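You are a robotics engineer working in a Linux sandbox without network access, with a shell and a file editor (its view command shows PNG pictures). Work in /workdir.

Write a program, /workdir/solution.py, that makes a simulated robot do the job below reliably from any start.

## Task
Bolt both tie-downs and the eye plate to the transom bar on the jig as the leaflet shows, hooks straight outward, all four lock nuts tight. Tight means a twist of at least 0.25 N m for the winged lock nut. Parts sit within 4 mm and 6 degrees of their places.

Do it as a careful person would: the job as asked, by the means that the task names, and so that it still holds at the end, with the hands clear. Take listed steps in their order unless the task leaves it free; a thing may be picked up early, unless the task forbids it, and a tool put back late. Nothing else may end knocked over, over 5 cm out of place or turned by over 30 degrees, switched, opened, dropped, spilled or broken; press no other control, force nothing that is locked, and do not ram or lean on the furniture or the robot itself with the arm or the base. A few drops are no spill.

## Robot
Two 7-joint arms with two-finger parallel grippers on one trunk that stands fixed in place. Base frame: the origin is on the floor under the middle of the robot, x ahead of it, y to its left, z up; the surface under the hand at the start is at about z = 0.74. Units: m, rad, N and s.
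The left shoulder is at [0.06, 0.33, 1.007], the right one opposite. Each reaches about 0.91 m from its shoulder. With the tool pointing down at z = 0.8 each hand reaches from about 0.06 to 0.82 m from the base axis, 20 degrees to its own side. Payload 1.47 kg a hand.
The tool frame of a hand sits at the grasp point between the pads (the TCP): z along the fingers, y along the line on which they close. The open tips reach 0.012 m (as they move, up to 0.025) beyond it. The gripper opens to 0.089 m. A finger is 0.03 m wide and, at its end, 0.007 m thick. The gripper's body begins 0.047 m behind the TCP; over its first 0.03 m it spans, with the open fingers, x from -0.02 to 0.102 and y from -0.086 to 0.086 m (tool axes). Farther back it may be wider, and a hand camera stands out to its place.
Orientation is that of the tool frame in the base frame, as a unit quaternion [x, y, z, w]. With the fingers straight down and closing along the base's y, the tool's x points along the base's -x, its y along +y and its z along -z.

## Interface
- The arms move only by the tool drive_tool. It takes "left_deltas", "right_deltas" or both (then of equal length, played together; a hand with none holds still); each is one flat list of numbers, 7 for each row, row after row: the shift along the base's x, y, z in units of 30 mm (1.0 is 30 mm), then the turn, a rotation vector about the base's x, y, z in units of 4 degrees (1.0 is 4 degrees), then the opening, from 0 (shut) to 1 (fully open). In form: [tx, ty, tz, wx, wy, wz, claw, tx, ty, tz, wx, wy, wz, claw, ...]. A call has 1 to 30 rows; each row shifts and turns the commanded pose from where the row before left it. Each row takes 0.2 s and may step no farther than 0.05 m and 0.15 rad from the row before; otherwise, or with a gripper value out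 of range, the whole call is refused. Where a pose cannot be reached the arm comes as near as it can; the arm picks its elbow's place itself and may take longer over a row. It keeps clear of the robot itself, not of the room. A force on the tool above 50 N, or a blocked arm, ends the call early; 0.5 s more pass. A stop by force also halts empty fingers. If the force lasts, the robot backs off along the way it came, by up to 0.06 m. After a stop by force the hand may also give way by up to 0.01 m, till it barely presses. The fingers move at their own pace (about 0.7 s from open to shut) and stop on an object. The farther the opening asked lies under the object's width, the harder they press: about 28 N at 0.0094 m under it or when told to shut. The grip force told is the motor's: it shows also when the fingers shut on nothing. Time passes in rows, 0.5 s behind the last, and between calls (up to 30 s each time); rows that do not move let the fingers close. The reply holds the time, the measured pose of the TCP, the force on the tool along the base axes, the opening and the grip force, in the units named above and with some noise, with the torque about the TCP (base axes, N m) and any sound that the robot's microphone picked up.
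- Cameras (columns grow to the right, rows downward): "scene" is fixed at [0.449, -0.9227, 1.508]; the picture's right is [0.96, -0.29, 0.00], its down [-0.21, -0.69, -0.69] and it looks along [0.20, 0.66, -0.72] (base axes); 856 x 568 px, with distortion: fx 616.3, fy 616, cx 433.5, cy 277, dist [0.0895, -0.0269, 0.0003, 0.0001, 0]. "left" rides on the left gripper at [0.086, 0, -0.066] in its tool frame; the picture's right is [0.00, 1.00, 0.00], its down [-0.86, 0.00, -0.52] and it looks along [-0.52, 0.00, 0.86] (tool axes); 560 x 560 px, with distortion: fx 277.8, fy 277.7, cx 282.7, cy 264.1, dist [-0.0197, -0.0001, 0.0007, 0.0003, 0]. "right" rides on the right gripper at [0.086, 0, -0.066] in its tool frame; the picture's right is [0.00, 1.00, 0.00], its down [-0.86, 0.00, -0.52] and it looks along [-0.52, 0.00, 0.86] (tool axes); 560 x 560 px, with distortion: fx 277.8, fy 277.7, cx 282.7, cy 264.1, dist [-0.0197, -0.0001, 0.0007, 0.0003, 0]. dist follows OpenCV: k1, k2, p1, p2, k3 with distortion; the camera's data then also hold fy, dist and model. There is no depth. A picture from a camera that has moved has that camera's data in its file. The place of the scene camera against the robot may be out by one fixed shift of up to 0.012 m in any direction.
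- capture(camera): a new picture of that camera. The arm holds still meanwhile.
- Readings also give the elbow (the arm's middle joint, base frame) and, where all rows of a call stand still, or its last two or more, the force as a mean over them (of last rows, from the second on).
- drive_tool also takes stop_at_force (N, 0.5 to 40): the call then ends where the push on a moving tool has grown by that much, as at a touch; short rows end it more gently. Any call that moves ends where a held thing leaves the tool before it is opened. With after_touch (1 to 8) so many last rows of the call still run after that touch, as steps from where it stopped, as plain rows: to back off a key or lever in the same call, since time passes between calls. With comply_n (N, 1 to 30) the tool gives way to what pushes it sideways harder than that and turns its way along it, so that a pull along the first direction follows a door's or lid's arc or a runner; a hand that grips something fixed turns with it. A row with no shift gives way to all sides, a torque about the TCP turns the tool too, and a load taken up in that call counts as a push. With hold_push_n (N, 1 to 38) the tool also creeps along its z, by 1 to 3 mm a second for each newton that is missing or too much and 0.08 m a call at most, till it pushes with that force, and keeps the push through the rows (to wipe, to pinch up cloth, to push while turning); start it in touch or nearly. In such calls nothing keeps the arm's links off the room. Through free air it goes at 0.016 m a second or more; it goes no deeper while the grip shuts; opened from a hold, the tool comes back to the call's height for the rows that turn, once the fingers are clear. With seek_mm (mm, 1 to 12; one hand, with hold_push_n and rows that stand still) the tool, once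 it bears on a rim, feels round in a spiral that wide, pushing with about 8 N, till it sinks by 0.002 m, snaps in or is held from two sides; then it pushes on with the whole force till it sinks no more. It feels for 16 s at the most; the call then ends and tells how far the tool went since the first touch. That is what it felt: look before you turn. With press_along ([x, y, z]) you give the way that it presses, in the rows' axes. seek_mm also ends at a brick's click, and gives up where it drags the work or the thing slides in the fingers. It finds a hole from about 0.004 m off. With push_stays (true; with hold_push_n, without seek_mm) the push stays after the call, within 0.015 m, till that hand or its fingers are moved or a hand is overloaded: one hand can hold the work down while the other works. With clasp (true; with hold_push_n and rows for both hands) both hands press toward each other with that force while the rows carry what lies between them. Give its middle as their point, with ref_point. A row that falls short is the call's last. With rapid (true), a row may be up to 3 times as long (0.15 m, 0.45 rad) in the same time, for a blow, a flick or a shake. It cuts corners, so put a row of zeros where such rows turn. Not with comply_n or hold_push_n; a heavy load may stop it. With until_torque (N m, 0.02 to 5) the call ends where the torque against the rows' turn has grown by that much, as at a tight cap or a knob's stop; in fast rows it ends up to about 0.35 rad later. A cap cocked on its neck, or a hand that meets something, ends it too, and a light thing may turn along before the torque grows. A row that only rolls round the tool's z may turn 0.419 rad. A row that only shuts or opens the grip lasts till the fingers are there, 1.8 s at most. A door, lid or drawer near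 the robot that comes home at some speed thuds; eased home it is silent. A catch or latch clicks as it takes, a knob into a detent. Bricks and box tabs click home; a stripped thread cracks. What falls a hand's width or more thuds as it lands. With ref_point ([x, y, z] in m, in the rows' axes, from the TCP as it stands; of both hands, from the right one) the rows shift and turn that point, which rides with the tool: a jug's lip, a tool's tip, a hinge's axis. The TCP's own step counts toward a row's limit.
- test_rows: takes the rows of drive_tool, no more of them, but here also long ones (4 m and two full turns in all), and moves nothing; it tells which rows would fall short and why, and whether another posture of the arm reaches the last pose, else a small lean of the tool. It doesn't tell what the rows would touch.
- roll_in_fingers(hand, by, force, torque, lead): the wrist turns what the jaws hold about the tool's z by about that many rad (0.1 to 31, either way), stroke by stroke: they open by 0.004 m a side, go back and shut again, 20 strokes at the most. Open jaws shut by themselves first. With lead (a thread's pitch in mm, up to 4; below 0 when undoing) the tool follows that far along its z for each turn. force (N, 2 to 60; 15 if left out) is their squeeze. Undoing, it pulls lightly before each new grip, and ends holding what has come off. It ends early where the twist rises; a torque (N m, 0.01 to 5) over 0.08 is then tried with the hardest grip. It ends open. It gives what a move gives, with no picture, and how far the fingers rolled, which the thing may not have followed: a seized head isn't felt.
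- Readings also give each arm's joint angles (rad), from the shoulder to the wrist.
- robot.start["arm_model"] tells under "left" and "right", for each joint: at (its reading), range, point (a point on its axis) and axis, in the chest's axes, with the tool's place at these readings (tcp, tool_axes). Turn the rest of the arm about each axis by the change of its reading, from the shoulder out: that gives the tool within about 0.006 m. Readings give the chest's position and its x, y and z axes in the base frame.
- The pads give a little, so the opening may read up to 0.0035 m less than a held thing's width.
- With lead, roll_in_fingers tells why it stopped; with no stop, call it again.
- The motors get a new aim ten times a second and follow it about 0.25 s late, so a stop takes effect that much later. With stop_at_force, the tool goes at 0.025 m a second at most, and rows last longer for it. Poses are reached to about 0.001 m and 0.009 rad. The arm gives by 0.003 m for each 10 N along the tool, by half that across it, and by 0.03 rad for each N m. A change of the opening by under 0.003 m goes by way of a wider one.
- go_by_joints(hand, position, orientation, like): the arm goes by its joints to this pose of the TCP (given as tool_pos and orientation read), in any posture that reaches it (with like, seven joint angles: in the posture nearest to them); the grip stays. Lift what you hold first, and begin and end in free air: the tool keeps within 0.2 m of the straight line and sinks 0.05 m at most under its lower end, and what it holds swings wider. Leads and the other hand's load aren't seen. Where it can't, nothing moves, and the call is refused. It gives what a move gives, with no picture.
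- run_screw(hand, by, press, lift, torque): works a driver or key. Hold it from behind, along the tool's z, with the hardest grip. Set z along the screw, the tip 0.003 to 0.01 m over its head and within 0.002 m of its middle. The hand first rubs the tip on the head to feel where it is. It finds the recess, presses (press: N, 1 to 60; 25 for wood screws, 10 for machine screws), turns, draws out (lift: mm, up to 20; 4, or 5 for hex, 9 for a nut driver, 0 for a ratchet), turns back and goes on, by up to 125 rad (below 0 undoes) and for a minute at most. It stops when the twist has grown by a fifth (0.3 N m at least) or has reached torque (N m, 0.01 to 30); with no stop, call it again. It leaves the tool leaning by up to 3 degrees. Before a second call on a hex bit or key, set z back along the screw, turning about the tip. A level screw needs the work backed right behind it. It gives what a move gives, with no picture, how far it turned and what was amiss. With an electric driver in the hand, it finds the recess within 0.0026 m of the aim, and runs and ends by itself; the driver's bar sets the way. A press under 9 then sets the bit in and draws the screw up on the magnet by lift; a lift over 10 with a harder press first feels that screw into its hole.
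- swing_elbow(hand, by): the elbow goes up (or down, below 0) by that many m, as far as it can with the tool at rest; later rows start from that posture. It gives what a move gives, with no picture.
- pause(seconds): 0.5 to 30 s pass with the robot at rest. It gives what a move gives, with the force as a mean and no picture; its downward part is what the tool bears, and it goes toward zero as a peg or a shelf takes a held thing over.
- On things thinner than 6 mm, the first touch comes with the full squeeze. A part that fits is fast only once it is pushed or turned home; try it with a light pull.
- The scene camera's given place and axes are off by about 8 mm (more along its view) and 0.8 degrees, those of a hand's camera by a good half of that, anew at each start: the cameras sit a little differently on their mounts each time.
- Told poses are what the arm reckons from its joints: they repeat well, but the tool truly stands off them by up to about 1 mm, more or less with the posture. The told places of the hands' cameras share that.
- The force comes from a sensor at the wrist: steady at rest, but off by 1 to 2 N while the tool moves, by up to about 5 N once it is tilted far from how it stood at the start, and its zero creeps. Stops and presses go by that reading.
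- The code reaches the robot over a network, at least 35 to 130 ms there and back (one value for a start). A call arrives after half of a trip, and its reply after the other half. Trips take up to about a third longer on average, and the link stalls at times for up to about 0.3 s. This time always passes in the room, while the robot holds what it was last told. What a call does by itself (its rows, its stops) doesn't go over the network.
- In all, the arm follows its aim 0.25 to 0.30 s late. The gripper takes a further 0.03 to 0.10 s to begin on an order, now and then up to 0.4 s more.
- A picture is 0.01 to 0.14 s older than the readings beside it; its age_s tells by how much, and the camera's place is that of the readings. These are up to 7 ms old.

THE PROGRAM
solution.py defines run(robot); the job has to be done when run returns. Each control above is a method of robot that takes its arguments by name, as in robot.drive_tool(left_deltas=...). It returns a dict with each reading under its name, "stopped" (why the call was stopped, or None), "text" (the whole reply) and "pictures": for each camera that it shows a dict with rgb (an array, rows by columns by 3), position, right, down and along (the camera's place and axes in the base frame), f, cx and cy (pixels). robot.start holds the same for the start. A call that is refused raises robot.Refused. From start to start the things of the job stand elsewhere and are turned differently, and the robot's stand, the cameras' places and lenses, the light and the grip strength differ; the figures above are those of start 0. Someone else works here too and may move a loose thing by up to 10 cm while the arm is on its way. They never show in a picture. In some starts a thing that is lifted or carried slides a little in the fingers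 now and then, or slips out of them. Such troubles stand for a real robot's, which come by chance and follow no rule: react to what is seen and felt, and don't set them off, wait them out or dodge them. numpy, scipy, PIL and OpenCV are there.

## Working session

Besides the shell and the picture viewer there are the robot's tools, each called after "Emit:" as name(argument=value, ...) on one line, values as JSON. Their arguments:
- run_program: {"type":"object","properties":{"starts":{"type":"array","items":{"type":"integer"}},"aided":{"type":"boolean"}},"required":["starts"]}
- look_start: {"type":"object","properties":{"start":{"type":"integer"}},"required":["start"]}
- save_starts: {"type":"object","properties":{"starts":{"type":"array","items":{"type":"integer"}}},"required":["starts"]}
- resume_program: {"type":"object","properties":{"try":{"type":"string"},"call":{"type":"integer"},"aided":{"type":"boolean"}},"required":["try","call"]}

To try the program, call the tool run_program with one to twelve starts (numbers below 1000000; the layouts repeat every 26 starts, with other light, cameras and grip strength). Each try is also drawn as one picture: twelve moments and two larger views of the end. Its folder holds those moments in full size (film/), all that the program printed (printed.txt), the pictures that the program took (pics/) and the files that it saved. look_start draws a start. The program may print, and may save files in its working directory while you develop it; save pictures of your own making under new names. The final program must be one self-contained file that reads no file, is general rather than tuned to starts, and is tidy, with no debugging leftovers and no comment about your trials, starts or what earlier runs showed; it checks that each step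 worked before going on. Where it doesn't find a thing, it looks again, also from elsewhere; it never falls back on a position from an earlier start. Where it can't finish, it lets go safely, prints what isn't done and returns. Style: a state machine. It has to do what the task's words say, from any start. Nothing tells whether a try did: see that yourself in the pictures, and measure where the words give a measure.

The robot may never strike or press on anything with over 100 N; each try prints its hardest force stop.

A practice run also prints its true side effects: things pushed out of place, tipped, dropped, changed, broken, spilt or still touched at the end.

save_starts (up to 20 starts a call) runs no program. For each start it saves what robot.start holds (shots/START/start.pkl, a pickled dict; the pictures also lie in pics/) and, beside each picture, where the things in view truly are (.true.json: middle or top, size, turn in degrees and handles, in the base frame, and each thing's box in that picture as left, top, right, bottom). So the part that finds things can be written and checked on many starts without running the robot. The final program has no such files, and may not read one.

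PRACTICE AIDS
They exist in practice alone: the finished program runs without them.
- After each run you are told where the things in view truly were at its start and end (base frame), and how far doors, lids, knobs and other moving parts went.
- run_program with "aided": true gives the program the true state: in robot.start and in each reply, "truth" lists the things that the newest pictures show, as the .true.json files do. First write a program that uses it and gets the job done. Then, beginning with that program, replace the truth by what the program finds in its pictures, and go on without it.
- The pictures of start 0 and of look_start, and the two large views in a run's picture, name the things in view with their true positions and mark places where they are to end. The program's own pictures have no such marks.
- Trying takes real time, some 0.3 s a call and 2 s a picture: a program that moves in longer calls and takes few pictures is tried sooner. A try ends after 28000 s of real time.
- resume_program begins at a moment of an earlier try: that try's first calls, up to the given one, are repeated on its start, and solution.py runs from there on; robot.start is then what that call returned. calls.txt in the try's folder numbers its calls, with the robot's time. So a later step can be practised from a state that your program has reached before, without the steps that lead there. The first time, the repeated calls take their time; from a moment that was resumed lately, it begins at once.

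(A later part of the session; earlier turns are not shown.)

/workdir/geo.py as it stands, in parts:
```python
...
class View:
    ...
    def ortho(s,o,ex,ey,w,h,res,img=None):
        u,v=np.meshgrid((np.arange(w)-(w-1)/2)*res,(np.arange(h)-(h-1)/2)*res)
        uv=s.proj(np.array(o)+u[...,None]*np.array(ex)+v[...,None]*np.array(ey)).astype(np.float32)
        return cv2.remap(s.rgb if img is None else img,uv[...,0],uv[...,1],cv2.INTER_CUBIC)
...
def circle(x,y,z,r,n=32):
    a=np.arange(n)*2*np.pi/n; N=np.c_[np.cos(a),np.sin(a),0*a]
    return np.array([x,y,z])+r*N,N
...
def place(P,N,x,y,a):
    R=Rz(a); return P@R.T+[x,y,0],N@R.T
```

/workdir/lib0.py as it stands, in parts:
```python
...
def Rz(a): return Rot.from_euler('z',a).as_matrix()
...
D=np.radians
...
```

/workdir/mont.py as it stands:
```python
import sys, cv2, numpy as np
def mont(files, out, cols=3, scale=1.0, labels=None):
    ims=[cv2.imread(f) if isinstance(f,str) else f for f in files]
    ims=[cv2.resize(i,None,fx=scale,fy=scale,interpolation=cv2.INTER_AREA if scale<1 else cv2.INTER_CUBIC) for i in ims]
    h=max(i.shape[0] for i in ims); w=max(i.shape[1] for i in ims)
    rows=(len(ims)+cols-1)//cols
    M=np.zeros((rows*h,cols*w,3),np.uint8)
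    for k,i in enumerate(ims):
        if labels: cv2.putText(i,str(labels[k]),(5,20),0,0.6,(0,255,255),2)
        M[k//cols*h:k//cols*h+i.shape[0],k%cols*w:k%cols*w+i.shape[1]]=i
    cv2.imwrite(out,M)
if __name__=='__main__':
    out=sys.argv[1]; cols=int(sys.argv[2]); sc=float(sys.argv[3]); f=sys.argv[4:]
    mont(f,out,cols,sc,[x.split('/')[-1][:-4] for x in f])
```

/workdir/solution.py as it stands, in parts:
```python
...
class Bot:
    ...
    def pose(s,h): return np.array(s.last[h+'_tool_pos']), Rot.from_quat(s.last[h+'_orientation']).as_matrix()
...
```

```bash
cd /workdir; cat > t.py <<'E'
exec(open('geo.py').read())
P=pickle.load(open('runs/006_start0/pics.pkl','rb')); P5=pickle.load(open('runs/005_start0/pics.pkl','rb'))
cal=dict(right=np.array([-0.15,2.4,-7.8,6.5,-4.2,-7.6])/1000,left=np.array([1.4,-4.6,9.4,-6.2,-6,-6.7])/1000)
V=[View(p,cal[p['hand']]) for p in P]; W=[View(p,cal[p['hand']]) for p in P5]
def grid(im,res,step):
    im=im[...,::-1].copy(); h,w=im.shape[:2]; o=im.copy()
    for k in range(-40,41):
        x=int(round((w-1)/2+k*step/res)); y=int(round((h-1)/2+k*step/res)); c=(0,255,0) if k else (0,0,255)
        cv2.line(o,(x,0),(x,h),c,1); cv2.line(o,(0,y),(w,y),c,1)
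    return cv2.addWeighted(im,.75,o,.25,0)
def side(v,o,a=None,res=0.0002,step=0.005,w=400):
    if a is None:
        d=np.array(o)-v.c; a=np.arctan2(d[1],d[0])-np.pi/2
    return grid(v.ortho(o,[np.cos(a),np.sin(a),0],[0,0,-1],w,400,res),res,step)
L=[side(V[26],[.5767,-.0164,.78]),side(V[23],[.5757,.0255,.78]),side(V[19],[.5638,-.177,.76],res=.0001),side(V[57],[.562,.2735,.76],res=.0001)]
L+=[side(V[6],[.6495,-.3095,.75],D(124),res=.00015),side(W[14],[.6495,-.3095,.75],D(124),res=.00015),side(V[1],[.6495,-.3095,.75],D(124),res=.00015),grid(W[19].ortho([.6628,-.4968,.762],Rz(D(-137))[:,0],Rz(D(-137))[:,1],400,400,.00015),.00015,.005)]
L+=[side(V[39],[.832,-.4627,.76],D(152)),side(V[40],[.832,-.4627,.76],D(152))]
a=D(71); ax=Rz(a)[:,0]; n=Rz(a)[:,1]; c=np.array([.701,.31,.77])
L+=[side(V[48],c+n*.028*np.sign(n@(V[48].c-c)),a,.0005,.01), grid(W[25].ortho([.701,.31,.79],ax,n,400,400,.0005),.0005,.01)]
mont(L,'view/a.png',4,1)
E
python3 t.py
```

```text
(no output)
```

View /workdir/view/a.png

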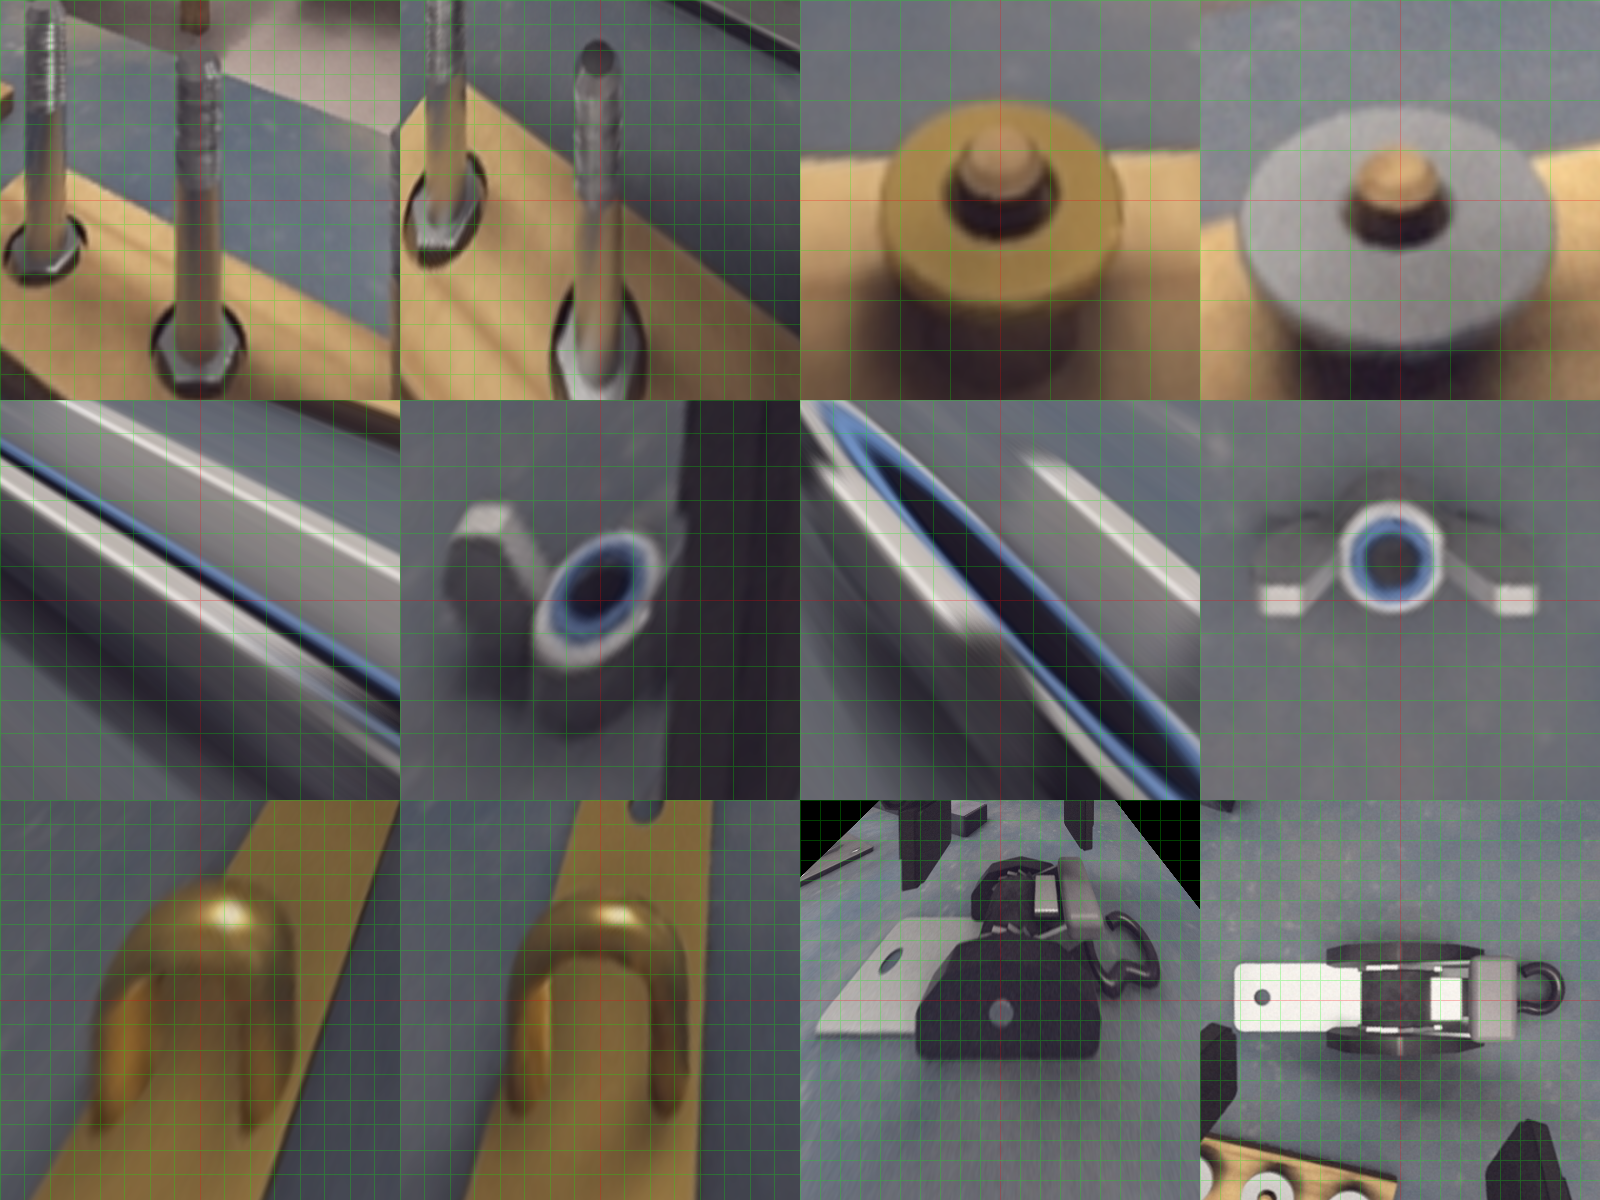

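```bash
cd /workdir; mkdir -p src; cat > src/a_head.py <<'E'
"""Bolts two tie-downs and an eye plate to a transom bar, as the leaflet shows."""
import cv2
import numpy as np
from scipy.optimize import least_squares
from scipy.spatial.transform import Rotation

MM = 0.001
DEG = np.pi / 180
UP = np.array([0.0, 0.0, 1.0])
TABLE = 0.74


class Trouble(Exception):
    """A step did not work out; the state machine decides what follows."""


def wrap(angle, period=2 * np.pi):
    return (angle + period / 2) % period - period / 2


def unit(angle):
    return np.array([np.cos(angle), np.sin(angle), 0.0])


def bearing(vector):
    return np.arctan2(vector[1], vector[0])


def turn(rotvec):
    return cv2.Rodrigues(np.asarray(rotvec, float))[0]


def rotvec(matrix):
    return Rotation.from_matrix(matrix).as_rotvec()


def yawed(angle):
    return turn(UP * angle)


def at_height(point, z):
    return np.array([point[0], point[1], z])


def apart(a, b):
    """Distance of two points, seen from above."""
    return np.hypot(a[0] - b[0], a[1] - b[1])


E
cat > src/b_arm.py <<'E'
# ---------------------------------------------------------------- the arms

FINGERS_DOWN = np.diag([1.0, -1.0, -1.0])
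FULL_OPENING = 0.0888
CAMERA_PLACE = np.array([0.086, 0.0, -0.066])
CAMERA_AXIS = np.array([-0.518, 0.0, 0.855])


def attitude(heading, tilt=0.0):
    """Tool axes with the camera's side toward heading and the fingers leaning that way by tilt."""
    return yawed(heading) @ turn([0, -tilt, 0]) @ FINGERS_DOWN


def lean_and_heading(axes):
    """Splits tool axes into a lean (a level rotation vector) and a heading."""
    normal = np.cross(-UP, axes[:, 2])
    lean = normal / np.sinc(np.arccos(np.clip(-axes[2, 2], -1, 1)) / np.pi)
    return lean, bearing((turn(-lean) @ axes)[:, 0])


def tip_reach(opening):
    """How far the finger tips stand beyond the TCP: the fingers swing on links."""
    return np.sqrt(0.055 ** 2 - (opening / 2 - 0.009) ** 2) - 0.030


class Link:
    """The robot and its newest readings."""

    def __init__(self, robot):
        self.robot = robot
        self.now = robot.start

    def call(self, control, **arguments):
        try:
            reply = getattr(self.robot, control)(**arguments)
        except self.robot.Refused as refusal:
            raise Trouble(f"{control} was refused: {refusal}") from refusal
        if "time_s" in reply:
            self.now = reply
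        return reply


class Arm:
    """One arm: its reach, its commanded pose, its moves and its camera."""

    def __init__(self, link, side):
        self.link, self.side = link, side
        self.sign = 1 if side == "left" else -1
        model = link.now["arm_model"][side]
        self.shoulder = np.array(model["point"][0]) + link.now["chest position"]
        self.mount = np.zeros(6)
        self.opening = FULL_OPENING
        self.aim, self.aim_axes = self.position, self.axes

    def reading(self, name):
        return np.array(self.link.now[f"{self.side}_{name}"], float)

    @property
    def position(self):
        return self.reading("tool_pos")

    @property
    def axes(self):
        return Rotation.from_quat(self.reading("orientation")).as_matrix()

    @property
    def width(self):
        return float(self.reading("grip_width"))

    @property
    def force(self):
        return self.reading("ft_force")

    def outward(self, point):
        return bearing(np.asarray(point) - self.shoulder)

    def spare(self, position, axes):
        """How much farther the arm could stretch at this pose."""
        offset = position - 0.247 * axes[:, 2] - self.shoulder
        along = offset @ axes[:, 2]
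        across = np.sqrt(max(offset @ offset - along ** 2, 0.0))
        return 0.644 - np.hypot(along, across - 0.076)

    def elbow_up(self, position, axes):
        """Rough joint angles of the posture with the elbow above the line to the hand."""
        outward = self.outward(position)
        spin = wrap(lean_and_heading(axes)[1] - outward)
        return [-self.sign * outward, 0.3, 0.0, 1.8, 0.0, 0.8, self.sign * spin]

    def go_by_joints(self, position, axes):
        self.link.call("go_by_joints", hand=self.side, position=[float(v) for v in position],
                       orientation=Rotation.from_matrix(axes).as_quat().tolist(),
                       like=[float(v) for v in self.elbow_up(position, axes)])
        self.aim, self.aim_axes = self.position, self.axes

    def line(self, start, end, step, sweep=0.13):
        """Poses along a straight line; the wrist turns the way that keeps it off its end stop."""
        (p0, axes0), (p1, axes1) = start, end
        ends = []
        for position, axes in (start, end):
            lean, heading = lean_and_heading(axes)
            outward = self.outward(position)
            ends.append(np.append(lean, outward + wrap(heading - outward)))
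        change = ends[1] - ends[0]
        angle = np.linalg.norm(change[:3]) + abs(change[3])
        count = int(max(1, np.ceil(np.linalg.norm(p1 - p0) / step), np.ceil(angle / sweep)))
        poses = []
        for share in np.arange(1, count + 1) / count:
            blend = ends[0] + share * change
            poses.append((p0 + share * (p1 - p0), turn(blend[:3]) @ attitude(blend[3])))
        return poses

    def follow(self, poses, **options):
        """Drives through the poses, one row each. Returns why the arm stopped early, or None."""
        for first in range(0, len(poses), 30):
            rows = []
            for position, axes in poses[first:first + 30]:
                rows += [*(position - self.aim) / 0.03, *rotvec(axes @ self.aim_axes.T) / (4 * DEG),
                         min(1.0, self.opening / FULL_OPENING)]
                self.aim, self.aim_axes = position, axes
            options[f"{self.side}_deltas"] = [float(v) for v in rows]
            stopped = self.link.call("drive_tool", **options)["stopped"]
            if stopped:
                self.aim, self.aim_axes = self.position, self.axes
                return stopped
        return None

    def move(self, *stations, step=0.04, rest=0, **options):
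        """Goes through stations (position, axes or None), then stands still for some rows."""
        poses = [(self.aim, self.aim_axes)]
        for position, axes in stations:
            goal = (np.array(position, float), poses[-1][1] if axes is None else axes)
            poses += self.line(poses[-1], goal, step)
        return self.follow(poses[1:] + poses[-1:] * rest, **options)

    def shift(self, offset, **options):
        return self.move((self.aim + offset, None), **options)

    def grip(self, opening):
        self.opening = max(0.0, opening)
        self.follow([(self.aim, self.aim_axes)])

    def picture(self):
        reply = self.link.call("capture", camera=self.side)
        return View(reply["pictures"][self.side], self.mount, self.position, self.axes, self.width)


E
cat > src/c_view.py <<'E'
# ---------------------------------------------------------------- pictures


class View:
    """A picture of a hand's camera with its geometry."""

    def __init__(self, picture, mount, tool, tool_axes, width):
        self.rgb = picture["rgb"]
        self.lens = np.array([[picture["f"], 0, picture["cx"]],
                              [0, picture.get("fy", picture["f"]), picture["cy"]], [0, 0, 1.0]])
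        self.dist = np.array(picture.get("dist", np.zeros(5)), float)
        told = np.array([picture["right"], picture["down"], picture["along"]]).T
        self.told_axes = Rotation.from_matrix(told).as_matrix()
        self.told_place = np.array(picture["position"], float)
        self.tool, self.tool_axes, self.width = tool, tool_axes, width
        self.remount(mount)

    def remount(self, mount):
        """Corrects the told pose by the camera's shift and turn on its mount."""
        self.place = self.told_place + self.told_axes @ mount[:3]
        self.axes = self.told_axes @ turn(mount[3:])

    def project(self, points):
        local = (np.asarray(points) - self.place) @ self.axes
        depth = np.maximum(local[..., 2], 1e-3)
        x, y = local[..., 0] / depth, local[..., 1] / depth
        r2 = np.minimum(x * x + y * y, 4.0)
        k1, k2, p1, p2, k3 = self.dist
        gain = 1 + r2 * (k1 + r2 * (k2 + r2 * k3))
        u = x * gain + 2 * p1 * x * y + p2 * (r2 + 2 * x * x)
        v = y * gain + p1 * (r2 + 2 * y * y) + 2 * p2 * x * y
        return np.stack([u * self.lens[0, 0] + self.lens[0, 2], v * self.lens[1, 1] + self.lens[1, 2]], -1)

    def on_level(self, pixels, z):
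        """Where the rays of these pixels meet the level z."""
        flat = cv2.undistortPoints(np.asarray(pixels, float).reshape(-1, 1, 2), self.lens, self.dist)[:, 0]
        rays = np.c_[flat, np.ones(len(flat))] @ self.axes.T
        return self.place + rays * ((z - self.place[2]) / rays[:, 2])[:, None]


E
cat > src/dbg.py <<'E'
import pickle, time
PICS=[]
T0=time.time()
_picture=Arm.picture
def _pic(self):
    v=_picture(self); v.side=self.side; v.tag=TAG[0]; v.t=self.link.now['time_s']; v.q=self.reading('joint angles')
    PICS.append({k:getattr(v,k) for k in ['rgb','lens','dist','told_axes','told_place','tool','tool_axes','width','side','tag','t','q']}|{'mount':self.mount.copy()})
    return v
Arm.picture=_pic
TAG=['']
def save():
    L=[dict(p,rgb=cv2.imencode('.png',p['rgb'])[1]) for p in PICS]
    pickle.dump(L,open('pics.pkl','wb'))
E
cat > exp4.py <<'E'
def run(robot):
    link=Link(robot); arms=[Arm(link,'left'),Arm(link,'right')]
    def park(a): return np.array([0.42,a.sign*0.47,1.02]),attitude(a.sign*0.3,0.2)
    for a in arms: a.go_by_joints(*park(a))
    for a in arms:
        TAG[0]='survey'
        ys=[0.42,0.17] if a.sign>0 else [-0.55,-0.31,-0.07]
        for y in ys:
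            R=attitude(0,31*DEG); a.move((np.array([0.61,y,1.15])-R@CAMERA_PLACE,R),rest=2); a.picture()
        TAG[0]='cal'
        c=np.array([0.66,a.sign*0.27,TABLE])
        for hd,tilt in [(0,35),(80,0),(0,0),(-80,0)]:
            R=attitude(hd*DEG,tilt*DEG)
            p=c-R@CAMERA_AXIS*0.25-R@CAMERA_PLACE
            a.move((p,R),rest=3); a.picture()
        TAG[0]='fing'
        R=attitude(0,35*DEG); a.opening=0.03; a.move((c+[0,0,0.2],R),rest=3); a.picture()
        a.opening=FULL_OPENING
        a.move(park(a))
    save(); print('real',round(time.time()-T0),'sim',link.now['time_s'], time.strftime('%X'))
E
cat src/a_head.py src/b_arm.py src/c_view.py src/dbg.py exp4.py > solution.py
```

```text
(no output)
```

Emit:
run_program(starts=[1,4,24])

```text
start 1: the program ran to its end; ended at 61 s after 34 calls; force stops 0; side effects: none; picture: runs/007_start1/film.png
truly, at the start (base frame, m): short hex bolt middle [0.6, 0.162, 0.777], turned -98.0 degrees; wide backing washer middle [0.66, 0.424, 0.76], turned -93.0 degrees; small gold washer middle [0.559, -0.101, 0.76], turned -97.0 degrees; short hex bolt middle [0.594, 0.121, 0.777], turned -98.0 degrees; wide backing washer middle [0.657, 0.374, 0.76], turned -93.0 degrees; small gold washer middle [0.553, -0.144, 0.76], turned -97.0 degrees; short hex bolt middle [0.588, 0.079, 0.777], turned -98.0 degrees; wide backing washer middle [0.654, 0.324, 0.76], turned -93.0 degrees; small gold washer middle [0.548, -0.187, 0.76], turned -97.0 degrees; short hex bolt middle [0.582, 0.037, 0.777], turned -98.0 degrees; wide backing washer middle [0.651, 0.275, 0.76], turned -93.0 degrees; small gold washer middle [0.542, -0.229, 0.76], turned -97.0 degrees; transom bar middle [0.803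, 0.044, 0.759], turned -94.0 degrees; gold eye plate middle [0.676, -0.254, 0.761], turned -143.0 degrees; retractable tie-down middle [0.813, 0.436, 0.771], turned 175.0 degrees; retractable tie-down middle [0.74, -0.415, 0.771], turned 0.0 degrees
truly, at the end (base frame, m): short hex bolt middle [0.6, 0.162, 0.777], turned -98.0 degrees; wide backing washer middle [0.66, 0.424, 0.76], turned -93.0 degrees; small gold washer middle [0.559, -0.101, 0.76], turned -97.0 degrees; short hex bolt middle [0.594, 0.121, 0.777], turned -98.0 degrees; wide backing washer middle [0.657, 0.374, 0.76], turned -93.0 degrees; small gold washer middle [0.553, -0.144, 0.76], turned -97.0 degrees; short hex bolt middle [0.588, 0.079, 0.777], turned -98.0 degrees; wide backing washer middle [0.654, 0.324, 0.76], turned -93.0 degrees; small gold washer middle [0.548, -0.187, 0.76], turned -97.0 degrees; short hex bolt middle [0.582, 0.037, 0.777], turned -98.0 degrees; wide backing washer middle [0.651, 0.275, 0.76], turned -93.0 degrees; small gold washer middle [0.542, -0.229, 0.76], turned -97.0 degrees; transom bar middle [0.803, 0.044, 0.759], turned -94.0 degrees; gold eye plate middle [0.676, -0.254, 0.761], turned -143.0 degrees; retractable tie-down middle [0.813, 0.436, 0.771], turned 175.0 degrees; retractable tie-down middle [0.74, -0.415, 0.771], turned 0.0 degrees
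real 73 sim 60.6 18:32:24

start 4: the program ran to its end; ended at 60 s after 34 calls; force stops 0; side effects: none; picture: runs/007_start4/film.png
truly, at the start (base frame, m): short hex bolt middle [0.611, 0.205, 0.777], turned -104.0 degrees; wide backing washer middle [0.604, 0.477, 0.76], turned -110.0 degrees; small gold washer middle [0.542, 0.011, 0.76], turned -83.0 degrees; short hex bolt middle [0.601, 0.164, 0.777], turned -104.0 degrees; wide backing washer middle [0.587, 0.43, 0.76], turned -110.0 degrees; small gold washer middle [0.547, -0.032, 0.76], turned -83.0 degrees; short hex bolt middle [0.591, 0.123, 0.777], turned -104.0 degrees; wide backing washer middle [0.569, 0.383, 0.76], turned -110.0 degrees; small gold washer middle [0.552, -0.075, 0.76], turned -83.0 degrees; short hex bolt middle [0.58, 0.083, 0.777], turned -104.0 degrees; wide backing washer middle [0.552, 0.336, 0.76], turned -110.0 degrees; small gold washer middle [0.557, -0.118, 0.76], turned -83.0 degrees; transom bar middle [0.794, 0.106, 0.759], turned 86.0 degrees; gold eye plate middle [0.576, -0.372, 0.761], turned 24.0 degrees; retractable tie-down middle [0.761, 0.479, 0.771], turned -139.0 degrees; retractable tie-down middle [0.88, -0.372, 0.771], turned 12.0 degrees
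truly, at the end (base frame, m): short hex bolt middle [0.611, 0.205, 0.777], turned -104.0 degrees; wide backing washer middle [0.604, 0.477, 0.76], turned -110.0 degrees; small gold washer middle [0.542, 0.011, 0.76], turned -83.0 degrees; short hex bolt middle [0.601, 0.164, 0.777], turned -104.0 degrees; wide backing washer middle [0.587, 0.43, 0.76], turned -110.0 degrees; small gold washer middle [0.547, -0.032, 0.76], turned -83.0 degrees; short hex bolt middle [0.591, 0.123, 0.777], turned -104.0 degrees; wide backing washer middle [0.569, 0.383, 0.76], turned -110.0 degrees; small gold washer middle [0.552, -0.075, 0.76], turned -83.0 degrees; short hex bolt middle [0.58, 0.083, 0.777], turned -104.0 degrees; wide backing washer middle [0.552, 0.336, 0.76], turned -110.0 degrees; small gold washer middle [0.557, -0.118, 0.76], turned -83.0 degrees; transom bar middle [0.794, 0.106, 0.759], turned 86.0 degrees; gold eye plate middle [0.576, -0.372, 0.761], turned 24.0 degrees; retractable tie-down middle [0.761, 0.479, 0.771], turned -139.0 degrees; retractable tie-down middle [0.88, -0.372, 0.771], turned 12.0 degrees
real 70 sim 59.6 18:32:17

start 24: the program ran to its end; ended at 60 s after 34 calls; force stops 0; side effects: none; picture: runs/007_start24/film.png
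truly, at the start (base frame, m): short hex bolt middle [0.577, 0.006, 0.777], turned -92.0 degrees; wide backing washer middle [0.642, 0.151, 0.76], turned -86.0 degrees; small gold washer middle [0.605, -0.186, 0.76], turned -104.0 degrees; short hex bolt middle [0.575, -0.036, 0.777], turned -92.0 degrees; wide backing washer middle [0.645, 0.101, 0.76], turned -86.0 degrees; small gold washer middle [0.595, -0.228, 0.76], turned -104.0 degrees; short hex bolt middle [0.574, -0.078, 0.777], turned -92.0 degrees; wide backing washer middle [0.648, 0.051, 0.76], turned -86.0 degrees; small gold washer middle [0.584, -0.27, 0.76], turned -104.0 degrees; short hex bolt middle [0.572, -0.12, 0.777], turned -92.0 degrees; wide backing washer middle [0.652, 0.001, 0.76], turned -86.0 degrees; small gold washer middle [0.574, -0.311, 0.76], turned -104.0 degrees; transom bar middle [0.911, -0.185, 0.759], turned -93.0 degrees; gold eye plate middle [0.707, -0.462, 0.761], turned -158.0 degrees; retractable tie-down middle [0.763, 0.228, 0.771], turned 65.0 degrees; retractable tie-down middle [0.782, -0.627, 0.771], turned 36.0 degrees
truly, at the end (base frame, m): short hex bolt middle [0.577, 0.006, 0.777], turned -92.0 degrees; wide backing washer middle [0.642, 0.151, 0.76], turned -86.0 degrees; small gold washer middle [0.605, -0.186, 0.76], turned -104.0 degrees; short hex bolt middle [0.575, -0.036, 0.777], turned -92.0 degrees; wide backing washer middle [0.645, 0.101, 0.76], turned -86.0 degrees; small gold washer middle [0.595, -0.228, 0.76], turned -104.0 degrees; short hex bolt middle [0.574, -0.078, 0.777], turned -92.0 degrees; wide backing washer middle [0.648, 0.051, 0.76], turned -86.0 degrees; small gold washer middle [0.584, -0.27, 0.76], turned -104.0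 degrees; short hex bolt middle [0.572, -0.12, 0.777], turned -92.0 degrees; wide backing washer middle [0.652, 0.001, 0.76], turned -86.0 degrees; small gold washer middle [0.574, -0.311, 0.76], turned -104.0 degrees; transom bar middle [0.911, -0.185, 0.759], turned -93.0 degrees; gold eye plate middle [0.707, -0.462, 0.761], turned -158.0 degrees; retractable tie-down middle [0.763, 0.228, 0.771], turned 65.0 degrees; retractable tie-down middle [0.782, -0.627, 0.771], turned 36.0 degrees
real 71 sim 60.3 18:32:21
```

```bash
cd /workdir
cat >> src/c_view.py <<'E'
E
python3 - <<'E'
p='/workdir/src/c_view.py'
s=open(p).read().rstrip('\n')+'\n'
s+='''
    @cached_property
    def clear(self):
        """1 where the picture shows the room, 0 where it shows the gripper."""
        mask = np.zeros(self.rgb.shape[:2], np.uint8)
        mask[3:-3, 3:-3] = 1
        gap, tip = self.width / 2, tip_reach(self.width)
        pieces = [[(gap - 0.001, tip + 0.001), (gap + 0.008, tip + 0.001), (gap - 0.001, tip - 0.06),
                   (gap + 0.008, tip - 0.06)],
                  [(gap, tip - 0.016), (gap + 0.014, tip - 0.016), (gap, tip - 0.06), (gap + 0.03, tip - 0.045)],
                  [(gap, tip - 0.05), (gap + 0.032, tip - 0.043), (0.0, -0.09), (0.07, -0.08)]]
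        solids = [[(x, side * y, z) for x in (-0.018, 0.018) for y, z in piece]
                  for piece in pieces for side in (-1, 1)]
        solids.append([(x, y, z) for x in (-0.03, 0.037) for y in (-0.05, 0.05) for z in (-0.085, -0.045)])
        for solid in solids:
            corners = self.project(self.tool + np.array(solid) @ self.tool_axes.T)
            cv2.fillConvexPoly(mask, cv2.convexHull(np.clip(corners, -5000, 5000).astype(np.int32)), 0)
        return cv2.erode(mask, np.ones((5, 5), np.uint8))

    def from_above(self, image, corner, shape, pitch, z):
        """The image laid on the level z (rows along x, columns along y), and where it is valid."""
        x, y = np.meshgrid(np.arange(shape[0]) * pitch, np.arange(shape[1]) * pitch, indexing="ij")
        pixels = self.project(np.stack([x + corner[0], y + corner[1], np.full(shape, z)], -1)).astype(np.float32)
        return (cv2.remap(image, pixels, None, cv2.INTER_LINEAR),
                cv2.remap(self.clear, pixels, None, cv2.INTER_NEAREST))


def bench_matches(views, middle, search):
    """Pairs of pixels that show the same spot of the bench's grain, for each pair of views."""
    pitch, half, size = MM, 14, 360
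    corner = np.asarray(middle[:2]) - size * pitch / 2
    grains, valids = [], []
    for view in views:
        light = np.log(view.rgb.astype(np.float32).mean(2) + 10)
        flat, valid = view.from_above(light, corner, (size, size), pitch, TABLE)
        grain = cv2.GaussianBlur(flat, None, 1.2) - cv2.GaussianBlur(flat, None, 4)
        plain = (np.abs(grain) < 0.07).astype(np.uint8) & valid
        grains.append(np.clip(grain, -0.03, 0.03))
        valids.append(cv2.erode(plain, np.ones((2 * half + 3, 2 * half + 3), np.uint8)))
    matches = []
    spots = range(half + search, size - half - search, 16)
    for first, second in combinations(range(len(views)), 2):
        pairs = []
        for i, j in product(spots, spots):
            if not (valids[first][i, j] and valids[second][i, j]):
                continue
            wide = half + search
            score = cv2.matchTemplate(grains[second][i - wide:i + wide + 1, j - wide:j + wide + 1],
                                      grains[first][i - half:i + half + 1, j - half:j + half + 1],
                                      cv2.TM_CCOEFF_NORMED)
            a, b = np.unravel_index(score.argmax(), score.shape)
            if score[a, b] > 0.6 and 0 < min(a, b) and max(a, b) < 2 * search:
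                pairs.append([(i, j), (i + a - search + crest(*score[a - 1:a + 2, b]),
                                       j + b - search + crest(*score[a, b - 1:b + 2]))])
        if len(pairs) >= 5:
            spots_seen = np.dstack([corner + np.array(pairs) * pitch, np.full((len(pairs), 2), TABLE)])
            matches.append((views[first], views[first].project(spots_seen[:, 0]),
                            views[second], views[second].project(spots_seen[:, 1])))
    return matches


def crest(before, at, after):
    """Where the parabola through three samples peaks, in steps from the middle one."""
    return np.clip(0.5 * (before - after) / np.minimum(before - 2 * at + after, -1e-9), -1, 1)


def solve_mount(views, middle):
    """How the camera sits on its mount: so that all views agree on the bench's grain.

    Returns the mount and how many matches it explains.
    """
    scale = np.array([5 * MM] * 3 + [0.5 * DEG] * 3)
    mount, agreeing = np.zeros(6), 0

    def misses(trial, matches):
        for view in views:
            view.remount(trial)
        return [(a.on_level(in_a, TABLE) - b.on_level(in_b, TABLE))[:, :2] / MM for a, in_a, b, in_b in matches]

    def residuals(trial, matches):
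        weighted = [miss.ravel() for miss in misses(trial, matches)]
        return np.concatenate(weighted + [0.3 * trial / scale])

    for search, softness in ((26, 3.0), (8, 1.0), (4, 0.6)):
        matches = bench_matches(views, middle, search)
        mount = least_squares(residuals, mount, args=(matches,), loss="cauchy", f_scale=softness, x_scale=scale).x
        agreeing = sum(int((np.hypot(*miss.T) < 1.5).sum()) for miss in misses(mount, matches))
        if DEBUG: print([(len(m),np.round(np.median(m,0),1).tolist()) for m in misses(mount,matches)])
    return mount, agreeing


'''
open(p,'w').write(s)
p='/workdir/src/a_head.py'
s=open(p).read().replace('import cv2\n','from functools import cached_property\nfrom itertools import combinations, product\n\nimport cv2\n')
open(p,'w').write(s)
E
cat > dev.py <<'E'
import glob, pickle, json, sys, time, os
DEBUG=False
for f in sorted(glob.glob('/workdir/src/[a-z]_*.py')): exec(compile(open(f).read(),f,'exec'))
from mont import mont
np.set_printoptions(precision=4,suppress=True,linewidth=170)
def load(run):
    if isinstance(run,int): run=glob.glob(f'/workdir/runs/{run:03d}_*')[0]
    elif not run.startswith('/') and not run.startswith('runs'): run='/workdir/runs/'+run
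    V=[]
    for p in pickle.load(open(run+'/pics.pkl','rb')):
        v=View.__new__(View); v.__dict__.update(p); v.rgb=cv2.imdecode(p['rgb'],1); v.remount(p['mount']); V.append(v)
    return V
def bgr(v): return v.rgb[...,::-1].copy()
def truth(i):
    T={}
    for c in ['scene','left','right']:
        for t in json.load(open(f'/workdir/shots/{i%26}/pics/000_{c}.true.json'))['things']: T[(t['name'],tuple(t['centre']))]=t
    return list(T.values())
E
cat > t.py <<'E'
exec(open('dev.py').read())
L=[]
for r in ['007_start1','007_start4','007_start24']:
    V=load(r)
    for side,sg in [('left',1),('right',-1)]:
        C=[v for v in V if v.side==side and v.tag=='cal']
        DEBUG=True; t=time.time()
        m,n=solve_mount(C,[0.66,sg*0.27]); print(r,side,m*1000,n,time.time()-t)
        for v in [C[0]]+[v for v in V if v.side==side and v.tag=='fing']:
            v.remount(m); im=bgr(v); 
            cs,_=cv2.findContours(v.clear,cv2.RETR_LIST,cv2.CHAIN_APPROX_NONE); cv2.drawContours(im,cs,-1,(0,255,0),1)
            for x,y in product((-.015,.015),(-1,1)):
                u=v.project(v.tool+v.tool_axes@[x,y*v.width/2,tip_reach(v.width)]); cv2.circle(im,np.int32(u*16),24,(0,0,255),-1,cv2.LINE_AA,4)
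            L.append(im)
mont(L[:8],'view/a.png',4,0.85)
E
python3 t.py
```

```text
[(69, [-0.1, -0.2]), (64, [0.0, -0.3]), (70, [-0.2, -0.2]), (62, [0.1, -0.2]), (65, [0.1, 0.1]), (56, [-0.1, 0.2])]
[(62, [-0.0, -0.1]), (55, [0.0, -0.4]), (54, [-0.0, -0.2]), (47, [0.0, -0.3]), (67, [0.1, 0.1]), (46, [-0.0, 0.3])]
[(50, [-0.0, -0.1]), (36, [0.0, -0.4]), (38, [-0.1, -0.1]), (33, [0.1, -0.2]), (43, [0.1, 0.0]), (38, [-0.0, 0.3])]
007_start1 left [-0.2607 -0.3578 77.8417 -2.3516  1.2006  7.4812] 236 0.5259597301483154
[(44, [0.3, -0.1]), (63, [0.2, -0.3]), (74, [0.2, -0.4]), (57, [-0.1, -0.0]), (58, [-0.2, -0.1]), (70, [-0.0, -0.0])]
[(39, [0.3, -0.0]), (53, [0.2, -0.2]), (66, [0.1, -0.2]), (52, [-0.1, -0.0]), (51, [-0.1, -0.1]), (68, [-0.0, 0.0])]
[(48, [0.2, -0.1]), (54, [0.1, -0.2]), (82, [0.2, -0.2]), (54, [-0.1, -0.1]), (61, [-0.0, -0.1]), (79, [0.0, 0.1])]
007_start1 right [-1.1137 -4.847   3.2133 -1.7344 -0.6311  5.452 ] 372 0.4630887508392334
[(12, [0.2, -0.1]), (12, [0.2, -0.1]), (5, [0.1, -0.2]), (21, [-0.0, -0.0]), (8, [0.0, -0.0]), (11, [-0.0, -0.1])]
[(10, [-0.1, -0.2]), (6, [0.1, -0.6]), (7, [0.4, -0.4]), (7, [-0.4, 0.1]), (8, [-0.3, -0.1]), (11, [-0.0, -0.0])]
[(5, [0.1, -0.3]), (8, [0.4, -0.5]), (7, [-0.4, -0.2]), (7, [-0.1, -0.0])]
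007_start4 left [  2.2502   0.1535 100.6998  -0.0586 -14.7868  23.1414] 25 0.3111557960510254
[(105, [0.7, -0.4]), (108, [0.5, -0.2]), (95, [0.2, -0.4]), (97, [-0.1, 0.3]), (69, [-0.4, -0.1]), (107, [-0.3, -0.4])]
[(16, [0.5, -0.1]), (13, [0.3, 0.0]), (25, [-0.0, -0.0]), (17, [0.1, 0.4]), (13, [-0.3, -0.1]), (20, [-0.2, -0.5])]
[(79, [0.2, -0.1]), (64, [0.2, 0.2]), (72, [-0.1, -0.1]), (56, [0.2, 0.3]), (45, [-0.2, 0.1]), (50, [-0.3, -0.4])]
007_start4 right [-0.4308  4.3517 17.59   -4.7473 -9.2685 -6.1428] 359 0.46273255348205566
[(41, [0.3, -0.6]), (39, [-0.0, -0.7]), (27, [0.2, -0.9]), (61, [-0.4, -0.2]), (36, [-0.1, -0.2]), (49, [0.4, -0.1])]
[]
[(47, [1.1, -2.2]), (48, [-0.3, -0.5]), (27, [0.9, 1.0]), (63, [-1.4, 2.1]), (13, [0.2, 3.2]), (50, [1.6, 1.5])]
007_start24 left [ 0.  0.  0. -0. -0.  0.] 60 0.4601583480834961
[(39, [1.1, -0.4]), (48, [1.1, -0.4]), (25, [0.9, -0.9]), (25, [0.0, 0.0]), (20, [-0.3, -0.4]), (22, [-0.3, -0.6])]
[]
[(51, [1.9, 1.2]), (62, [1.4, 0.4]), (43, [0.2, 0.5]), (22, [-0.5, -0.8]), (27, [-1.9, -0.7]), (29, [-1.6, -0.1])]
007_start24 right [ 0. -0.  0.  0.  0.  0.] 101 0.34733080863952637
```

View /workdir/view/a.png

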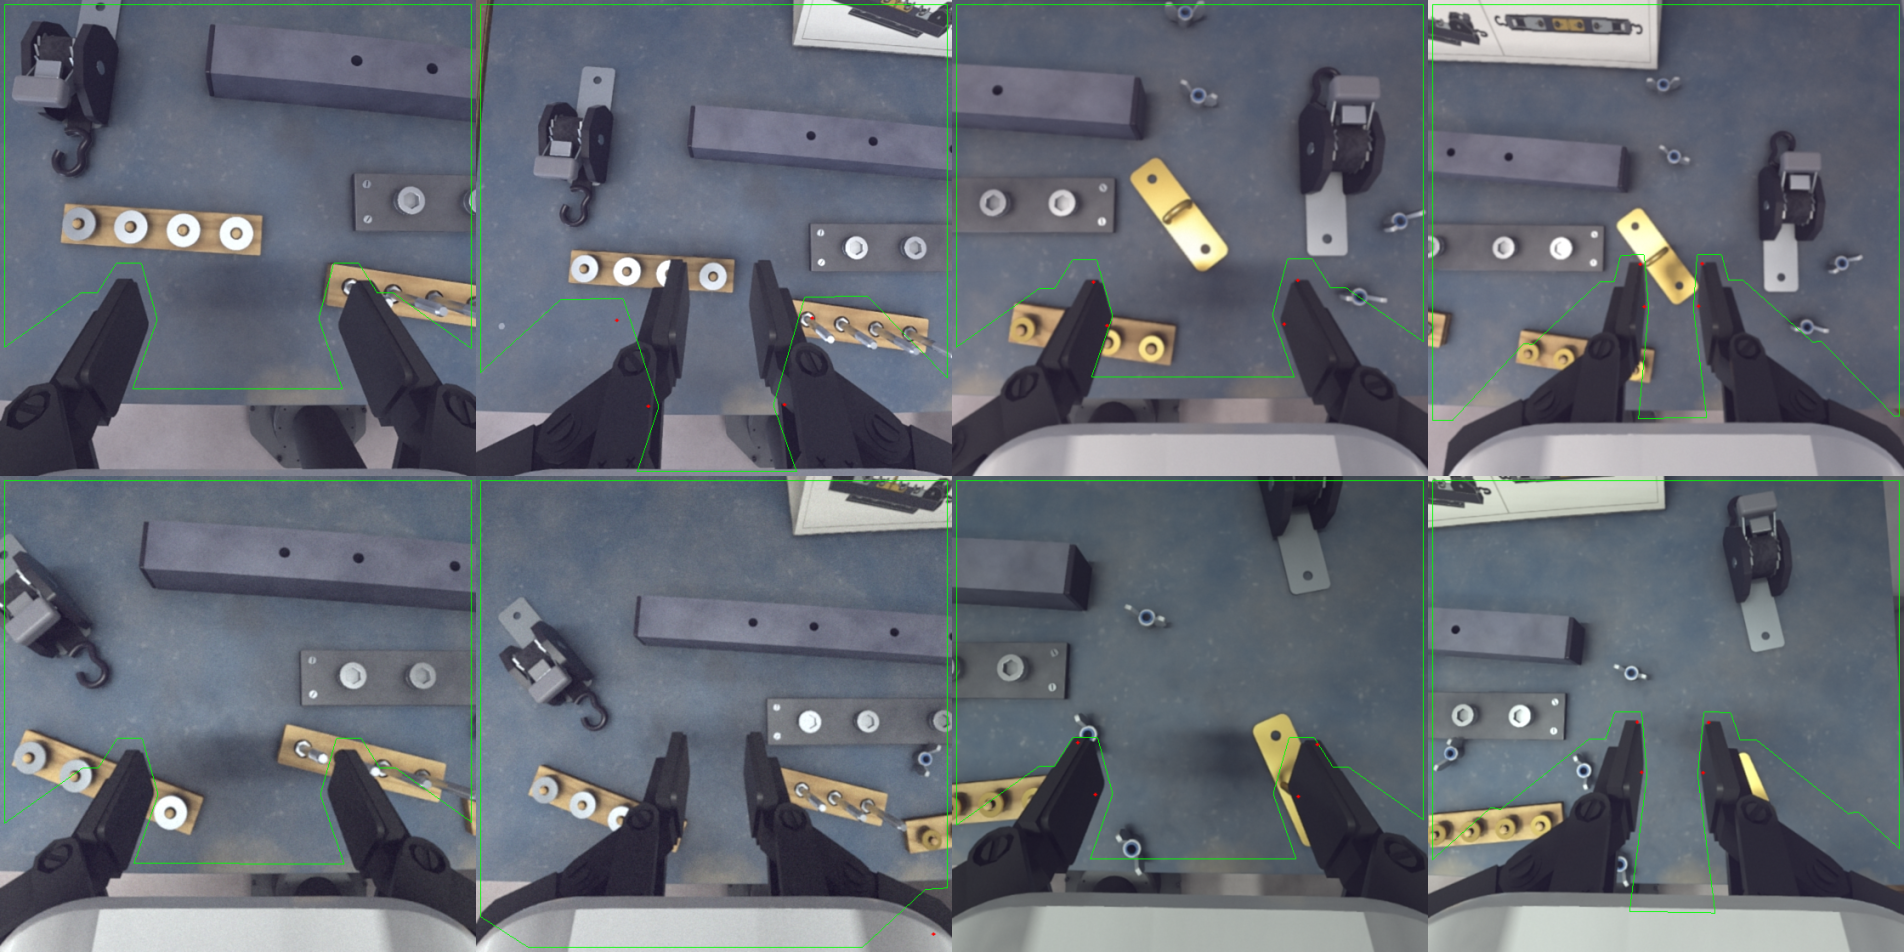

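```bash
cd /workdir; python3 - <<'E'
p='/workdir/src/c_view.py'
s=open(p).read()
s=s.replace('''        weighted = [miss.ravel() for miss in misses(trial, matches)]
''','''        weighted = [miss.ravel() * 0.25 / (match[0].place[2] - TABLE)
                    for miss, match in zip(misses(trial, matches), matches)]
''')
s=s.replace("if DEBUG: print([(len(m),np.round(np.median(m,0),1).tolist()) for m in misses(mount,matches)])","if DEBUG and search==4: print([(len(m),np.round(np.median(m,0),1).tolist()) for m in misses(mount,matches)])")
s=s.replace('''    scale = np.array([5 * MM] * 3 + [0.5 * DEG] * 3)
    mount, agreeing = np.zeros(6), 0
''','''    scale = np.array([5 * MM] * 3 + [0.5 * DEG] * 3)
    mount, matches = np.zeros(6), []
''').replace('''        matches = bench_matches(views, middle, search)
''','''        misses(mount, matches)
        matches = bench_matches(views, middle, search)
''')
open(p,'w').write(s)
E
cat > t.py <<'E'
exec(open('dev.py').read())
L=[]
for r in ['007_start1','007_start4','007_start24']:
    V=load(r)
    for side,sg in [('left',1),('right',-1)]:
        C=[v for v in V if v.side==side and v.tag in('cal','survey')]
        DEBUG=True; t=time.time()
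        m,n=solve_mount(C,[0.66,sg*0.27]); print(r,side,m*1000,n,time.time()-t)
        for v in [[v for v in C if v.tag=='cal'][0]]+[v for v in V if v.side==side and v.tag=='fing']:
            v.remount(m)
            for y in (-1,1):
                # image rectified on plane x=+0.015 of the tool
                a,b=np.meshgrid(np.arange(-60,120)*1e-4,np.arange(40,-140,-1)*1e-4)
                P=np.stack([0*a+0.015,y*(v.width/2+a),tip_reach(v.width)+b],-1)
                im=cv2.remap(bgr(v),v.project(v.tool+P@v.tool_axes.T).astype(np.float32),None,cv2.INTER_CUBIC)
                im=cv2.convertScaleAbs(im,alpha=2); im[40]=(0,0,255); im[:,60]=(0,0,255); L.append(im)
mont(L,'view/a.png',8,1)
E
python3 t.py
```

```text
[(56, [-0.1, -0.0]), (65, [0.1, 0.4]), (101, [-0.1, -0.1]), (62, [-0.0, -0.3]), (53, [-0.1, -0.1]), (64, [0.2, 0.3]), (57, [-0.1, -0.1]), (44, [0.1, -0.1]), (59, [-0.1, -0.1]), (77, [-0.1, -0.3]), (74, [0.0, -0.5]), (67, [-0.3, -0.3]), (69, [0.0, -0.1]), (71, [-0.0, 0.1]), (54, [-0.2, 0.2])]
007_start1 left [ -2.6424  -0.542    6.493   -1.2195   9.6593 -10.4267] 954 1.487001895904541
[(74, [-0.2, 0.0]), (84, [-0.0, -0.1]), (61, [-0.0, 0.0]), (57, [0.2, -0.1]), (61, [0.2, -0.1]), (84, [0.1, -0.1]), (110, [0.2, -0.1]), (92, [0.2, 0.1]), (45, [0.3, -0.1]), (70, [0.3, -0.1]), (116, [0.3, -0.1]), (79, [-0.0, 0.3]), (97, [0.3, 0.0]), (75, [0.1, 0.0]), (102, [0.0, -0.1]), (52, [0.2, -0.3]), (72, [0.2, -0.3]), (88, [0.1, -0.3]), (61, [-0.1, -0.1]), (62, [-0.0, -0.1]), (90, [-0.1, 0.0])]
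007_start1 right [-2.0101 -5.6383 -6.7526 -3.9524  2.6449 -3.3169] 1582 1.582597255706787
[(11, [-0.1, -0.1]), (15, [-0.1, 0.2]), (9, [0.2, -0.3]), (10, [-0.0, 0.2]), (15, [0.2, 0.7]), (7, [0.2, -0.1]), (6, [0.1, 0.1]), (12, [0.3, -0.4]), (14, [0.2, -0.4]), (6, [-0.2, -0.7]), (21, [0.0, 0.1]), (5, [-0.0, 0.1]), (9, [-0.7, -0.2])]
007_start4 left [-0.4452 -0.3934 -2.6402 -1.0019  1.5579  0.6046] 131 1.2043321132659912
[(154, [-0.0, -0.2]), (177, [-0.0, -0.1]), (128, [-0.0, 0.0]), (145, [0.1, -0.1]), (132, [0.4, 0.2]), (143, [-0.0, -0.2]), (173, [0.0, 0.0]), (194, [0.0, 0.2]), (136, [0.2, -0.0]), (150, [0.3, 0.4]), (157, [-0.1, 0.1]), (155, [-0.0, 0.3]), (174, [0.1, -0.0]), (135, [0.2, 0.2]), (134, [-0.0, -0.1]), (139, [0.2, -0.3]), (133, [0.2, 0.1]), (109, [-0.1, -0.2]), (130, [0.1, 0.3]), (93, [-0.2, 0.1]), (112, [-0.3, -0.3])]
007_start4 right [ -1.1403   4.6849   3.1738  -4.3423  -6.5895 -10.9668] 2972 2.3423447608947754
[(50, [-0.1, -0.1]), (48, [0.2, 0.5]), (73, [0.0, -0.2]), (51, [-0.1, 0.0]), (20, [-0.2, -0.1]), (62, [0.3, 0.2]), (27, [-0.1, -0.1]), (39, [0.0, 0.1]), (30, [-0.0, 0.0]), (46, [-0.1, -0.4]), (48, [-0.3, -0.5]), (24, [-0.6, -0.6]), (53, [-0.2, 0.0]), (32, [-0.2, -0.0]), (48, [-0.1, -0.1])]
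007_start24 left [ 0.8042  1.5705 -4.2562 -0.0633 -3.7522  1.9892] 638 1.4460453987121582
[(71, [0.1, -0.7]), (60, [-0.0, 0.0]), (60, [-0.4, -0.1]), (38, [0.1, -0.1]), (34, [0.5, 0.4]), (58, [0.2, -0.4]), (38, [-0.2, 0.7]), (82, [-0.6, 0.5]), (38, [0.2, 0.6]), (40, [0.3, 0.9]), (44, [0.2, 0.4]), (78, [-0.5, -0.1]), (52, [0.3, 0.1]), (38, [0.4, 0.2]), (34, [0.2, -0.3]), (54, [0.7, 0.1]), (60, [1.0, 0.3]), (39, [0.8, -0.1]), (21, [0.2, 0.2]), (25, [-0.1, -0.3]), (24, [-0.1, -0.5])]
007_start24 right [  1.0658  -2.7332   1.3528 -10.4641  -0.1907  -1.2694] 951 1.4389455318450928
```

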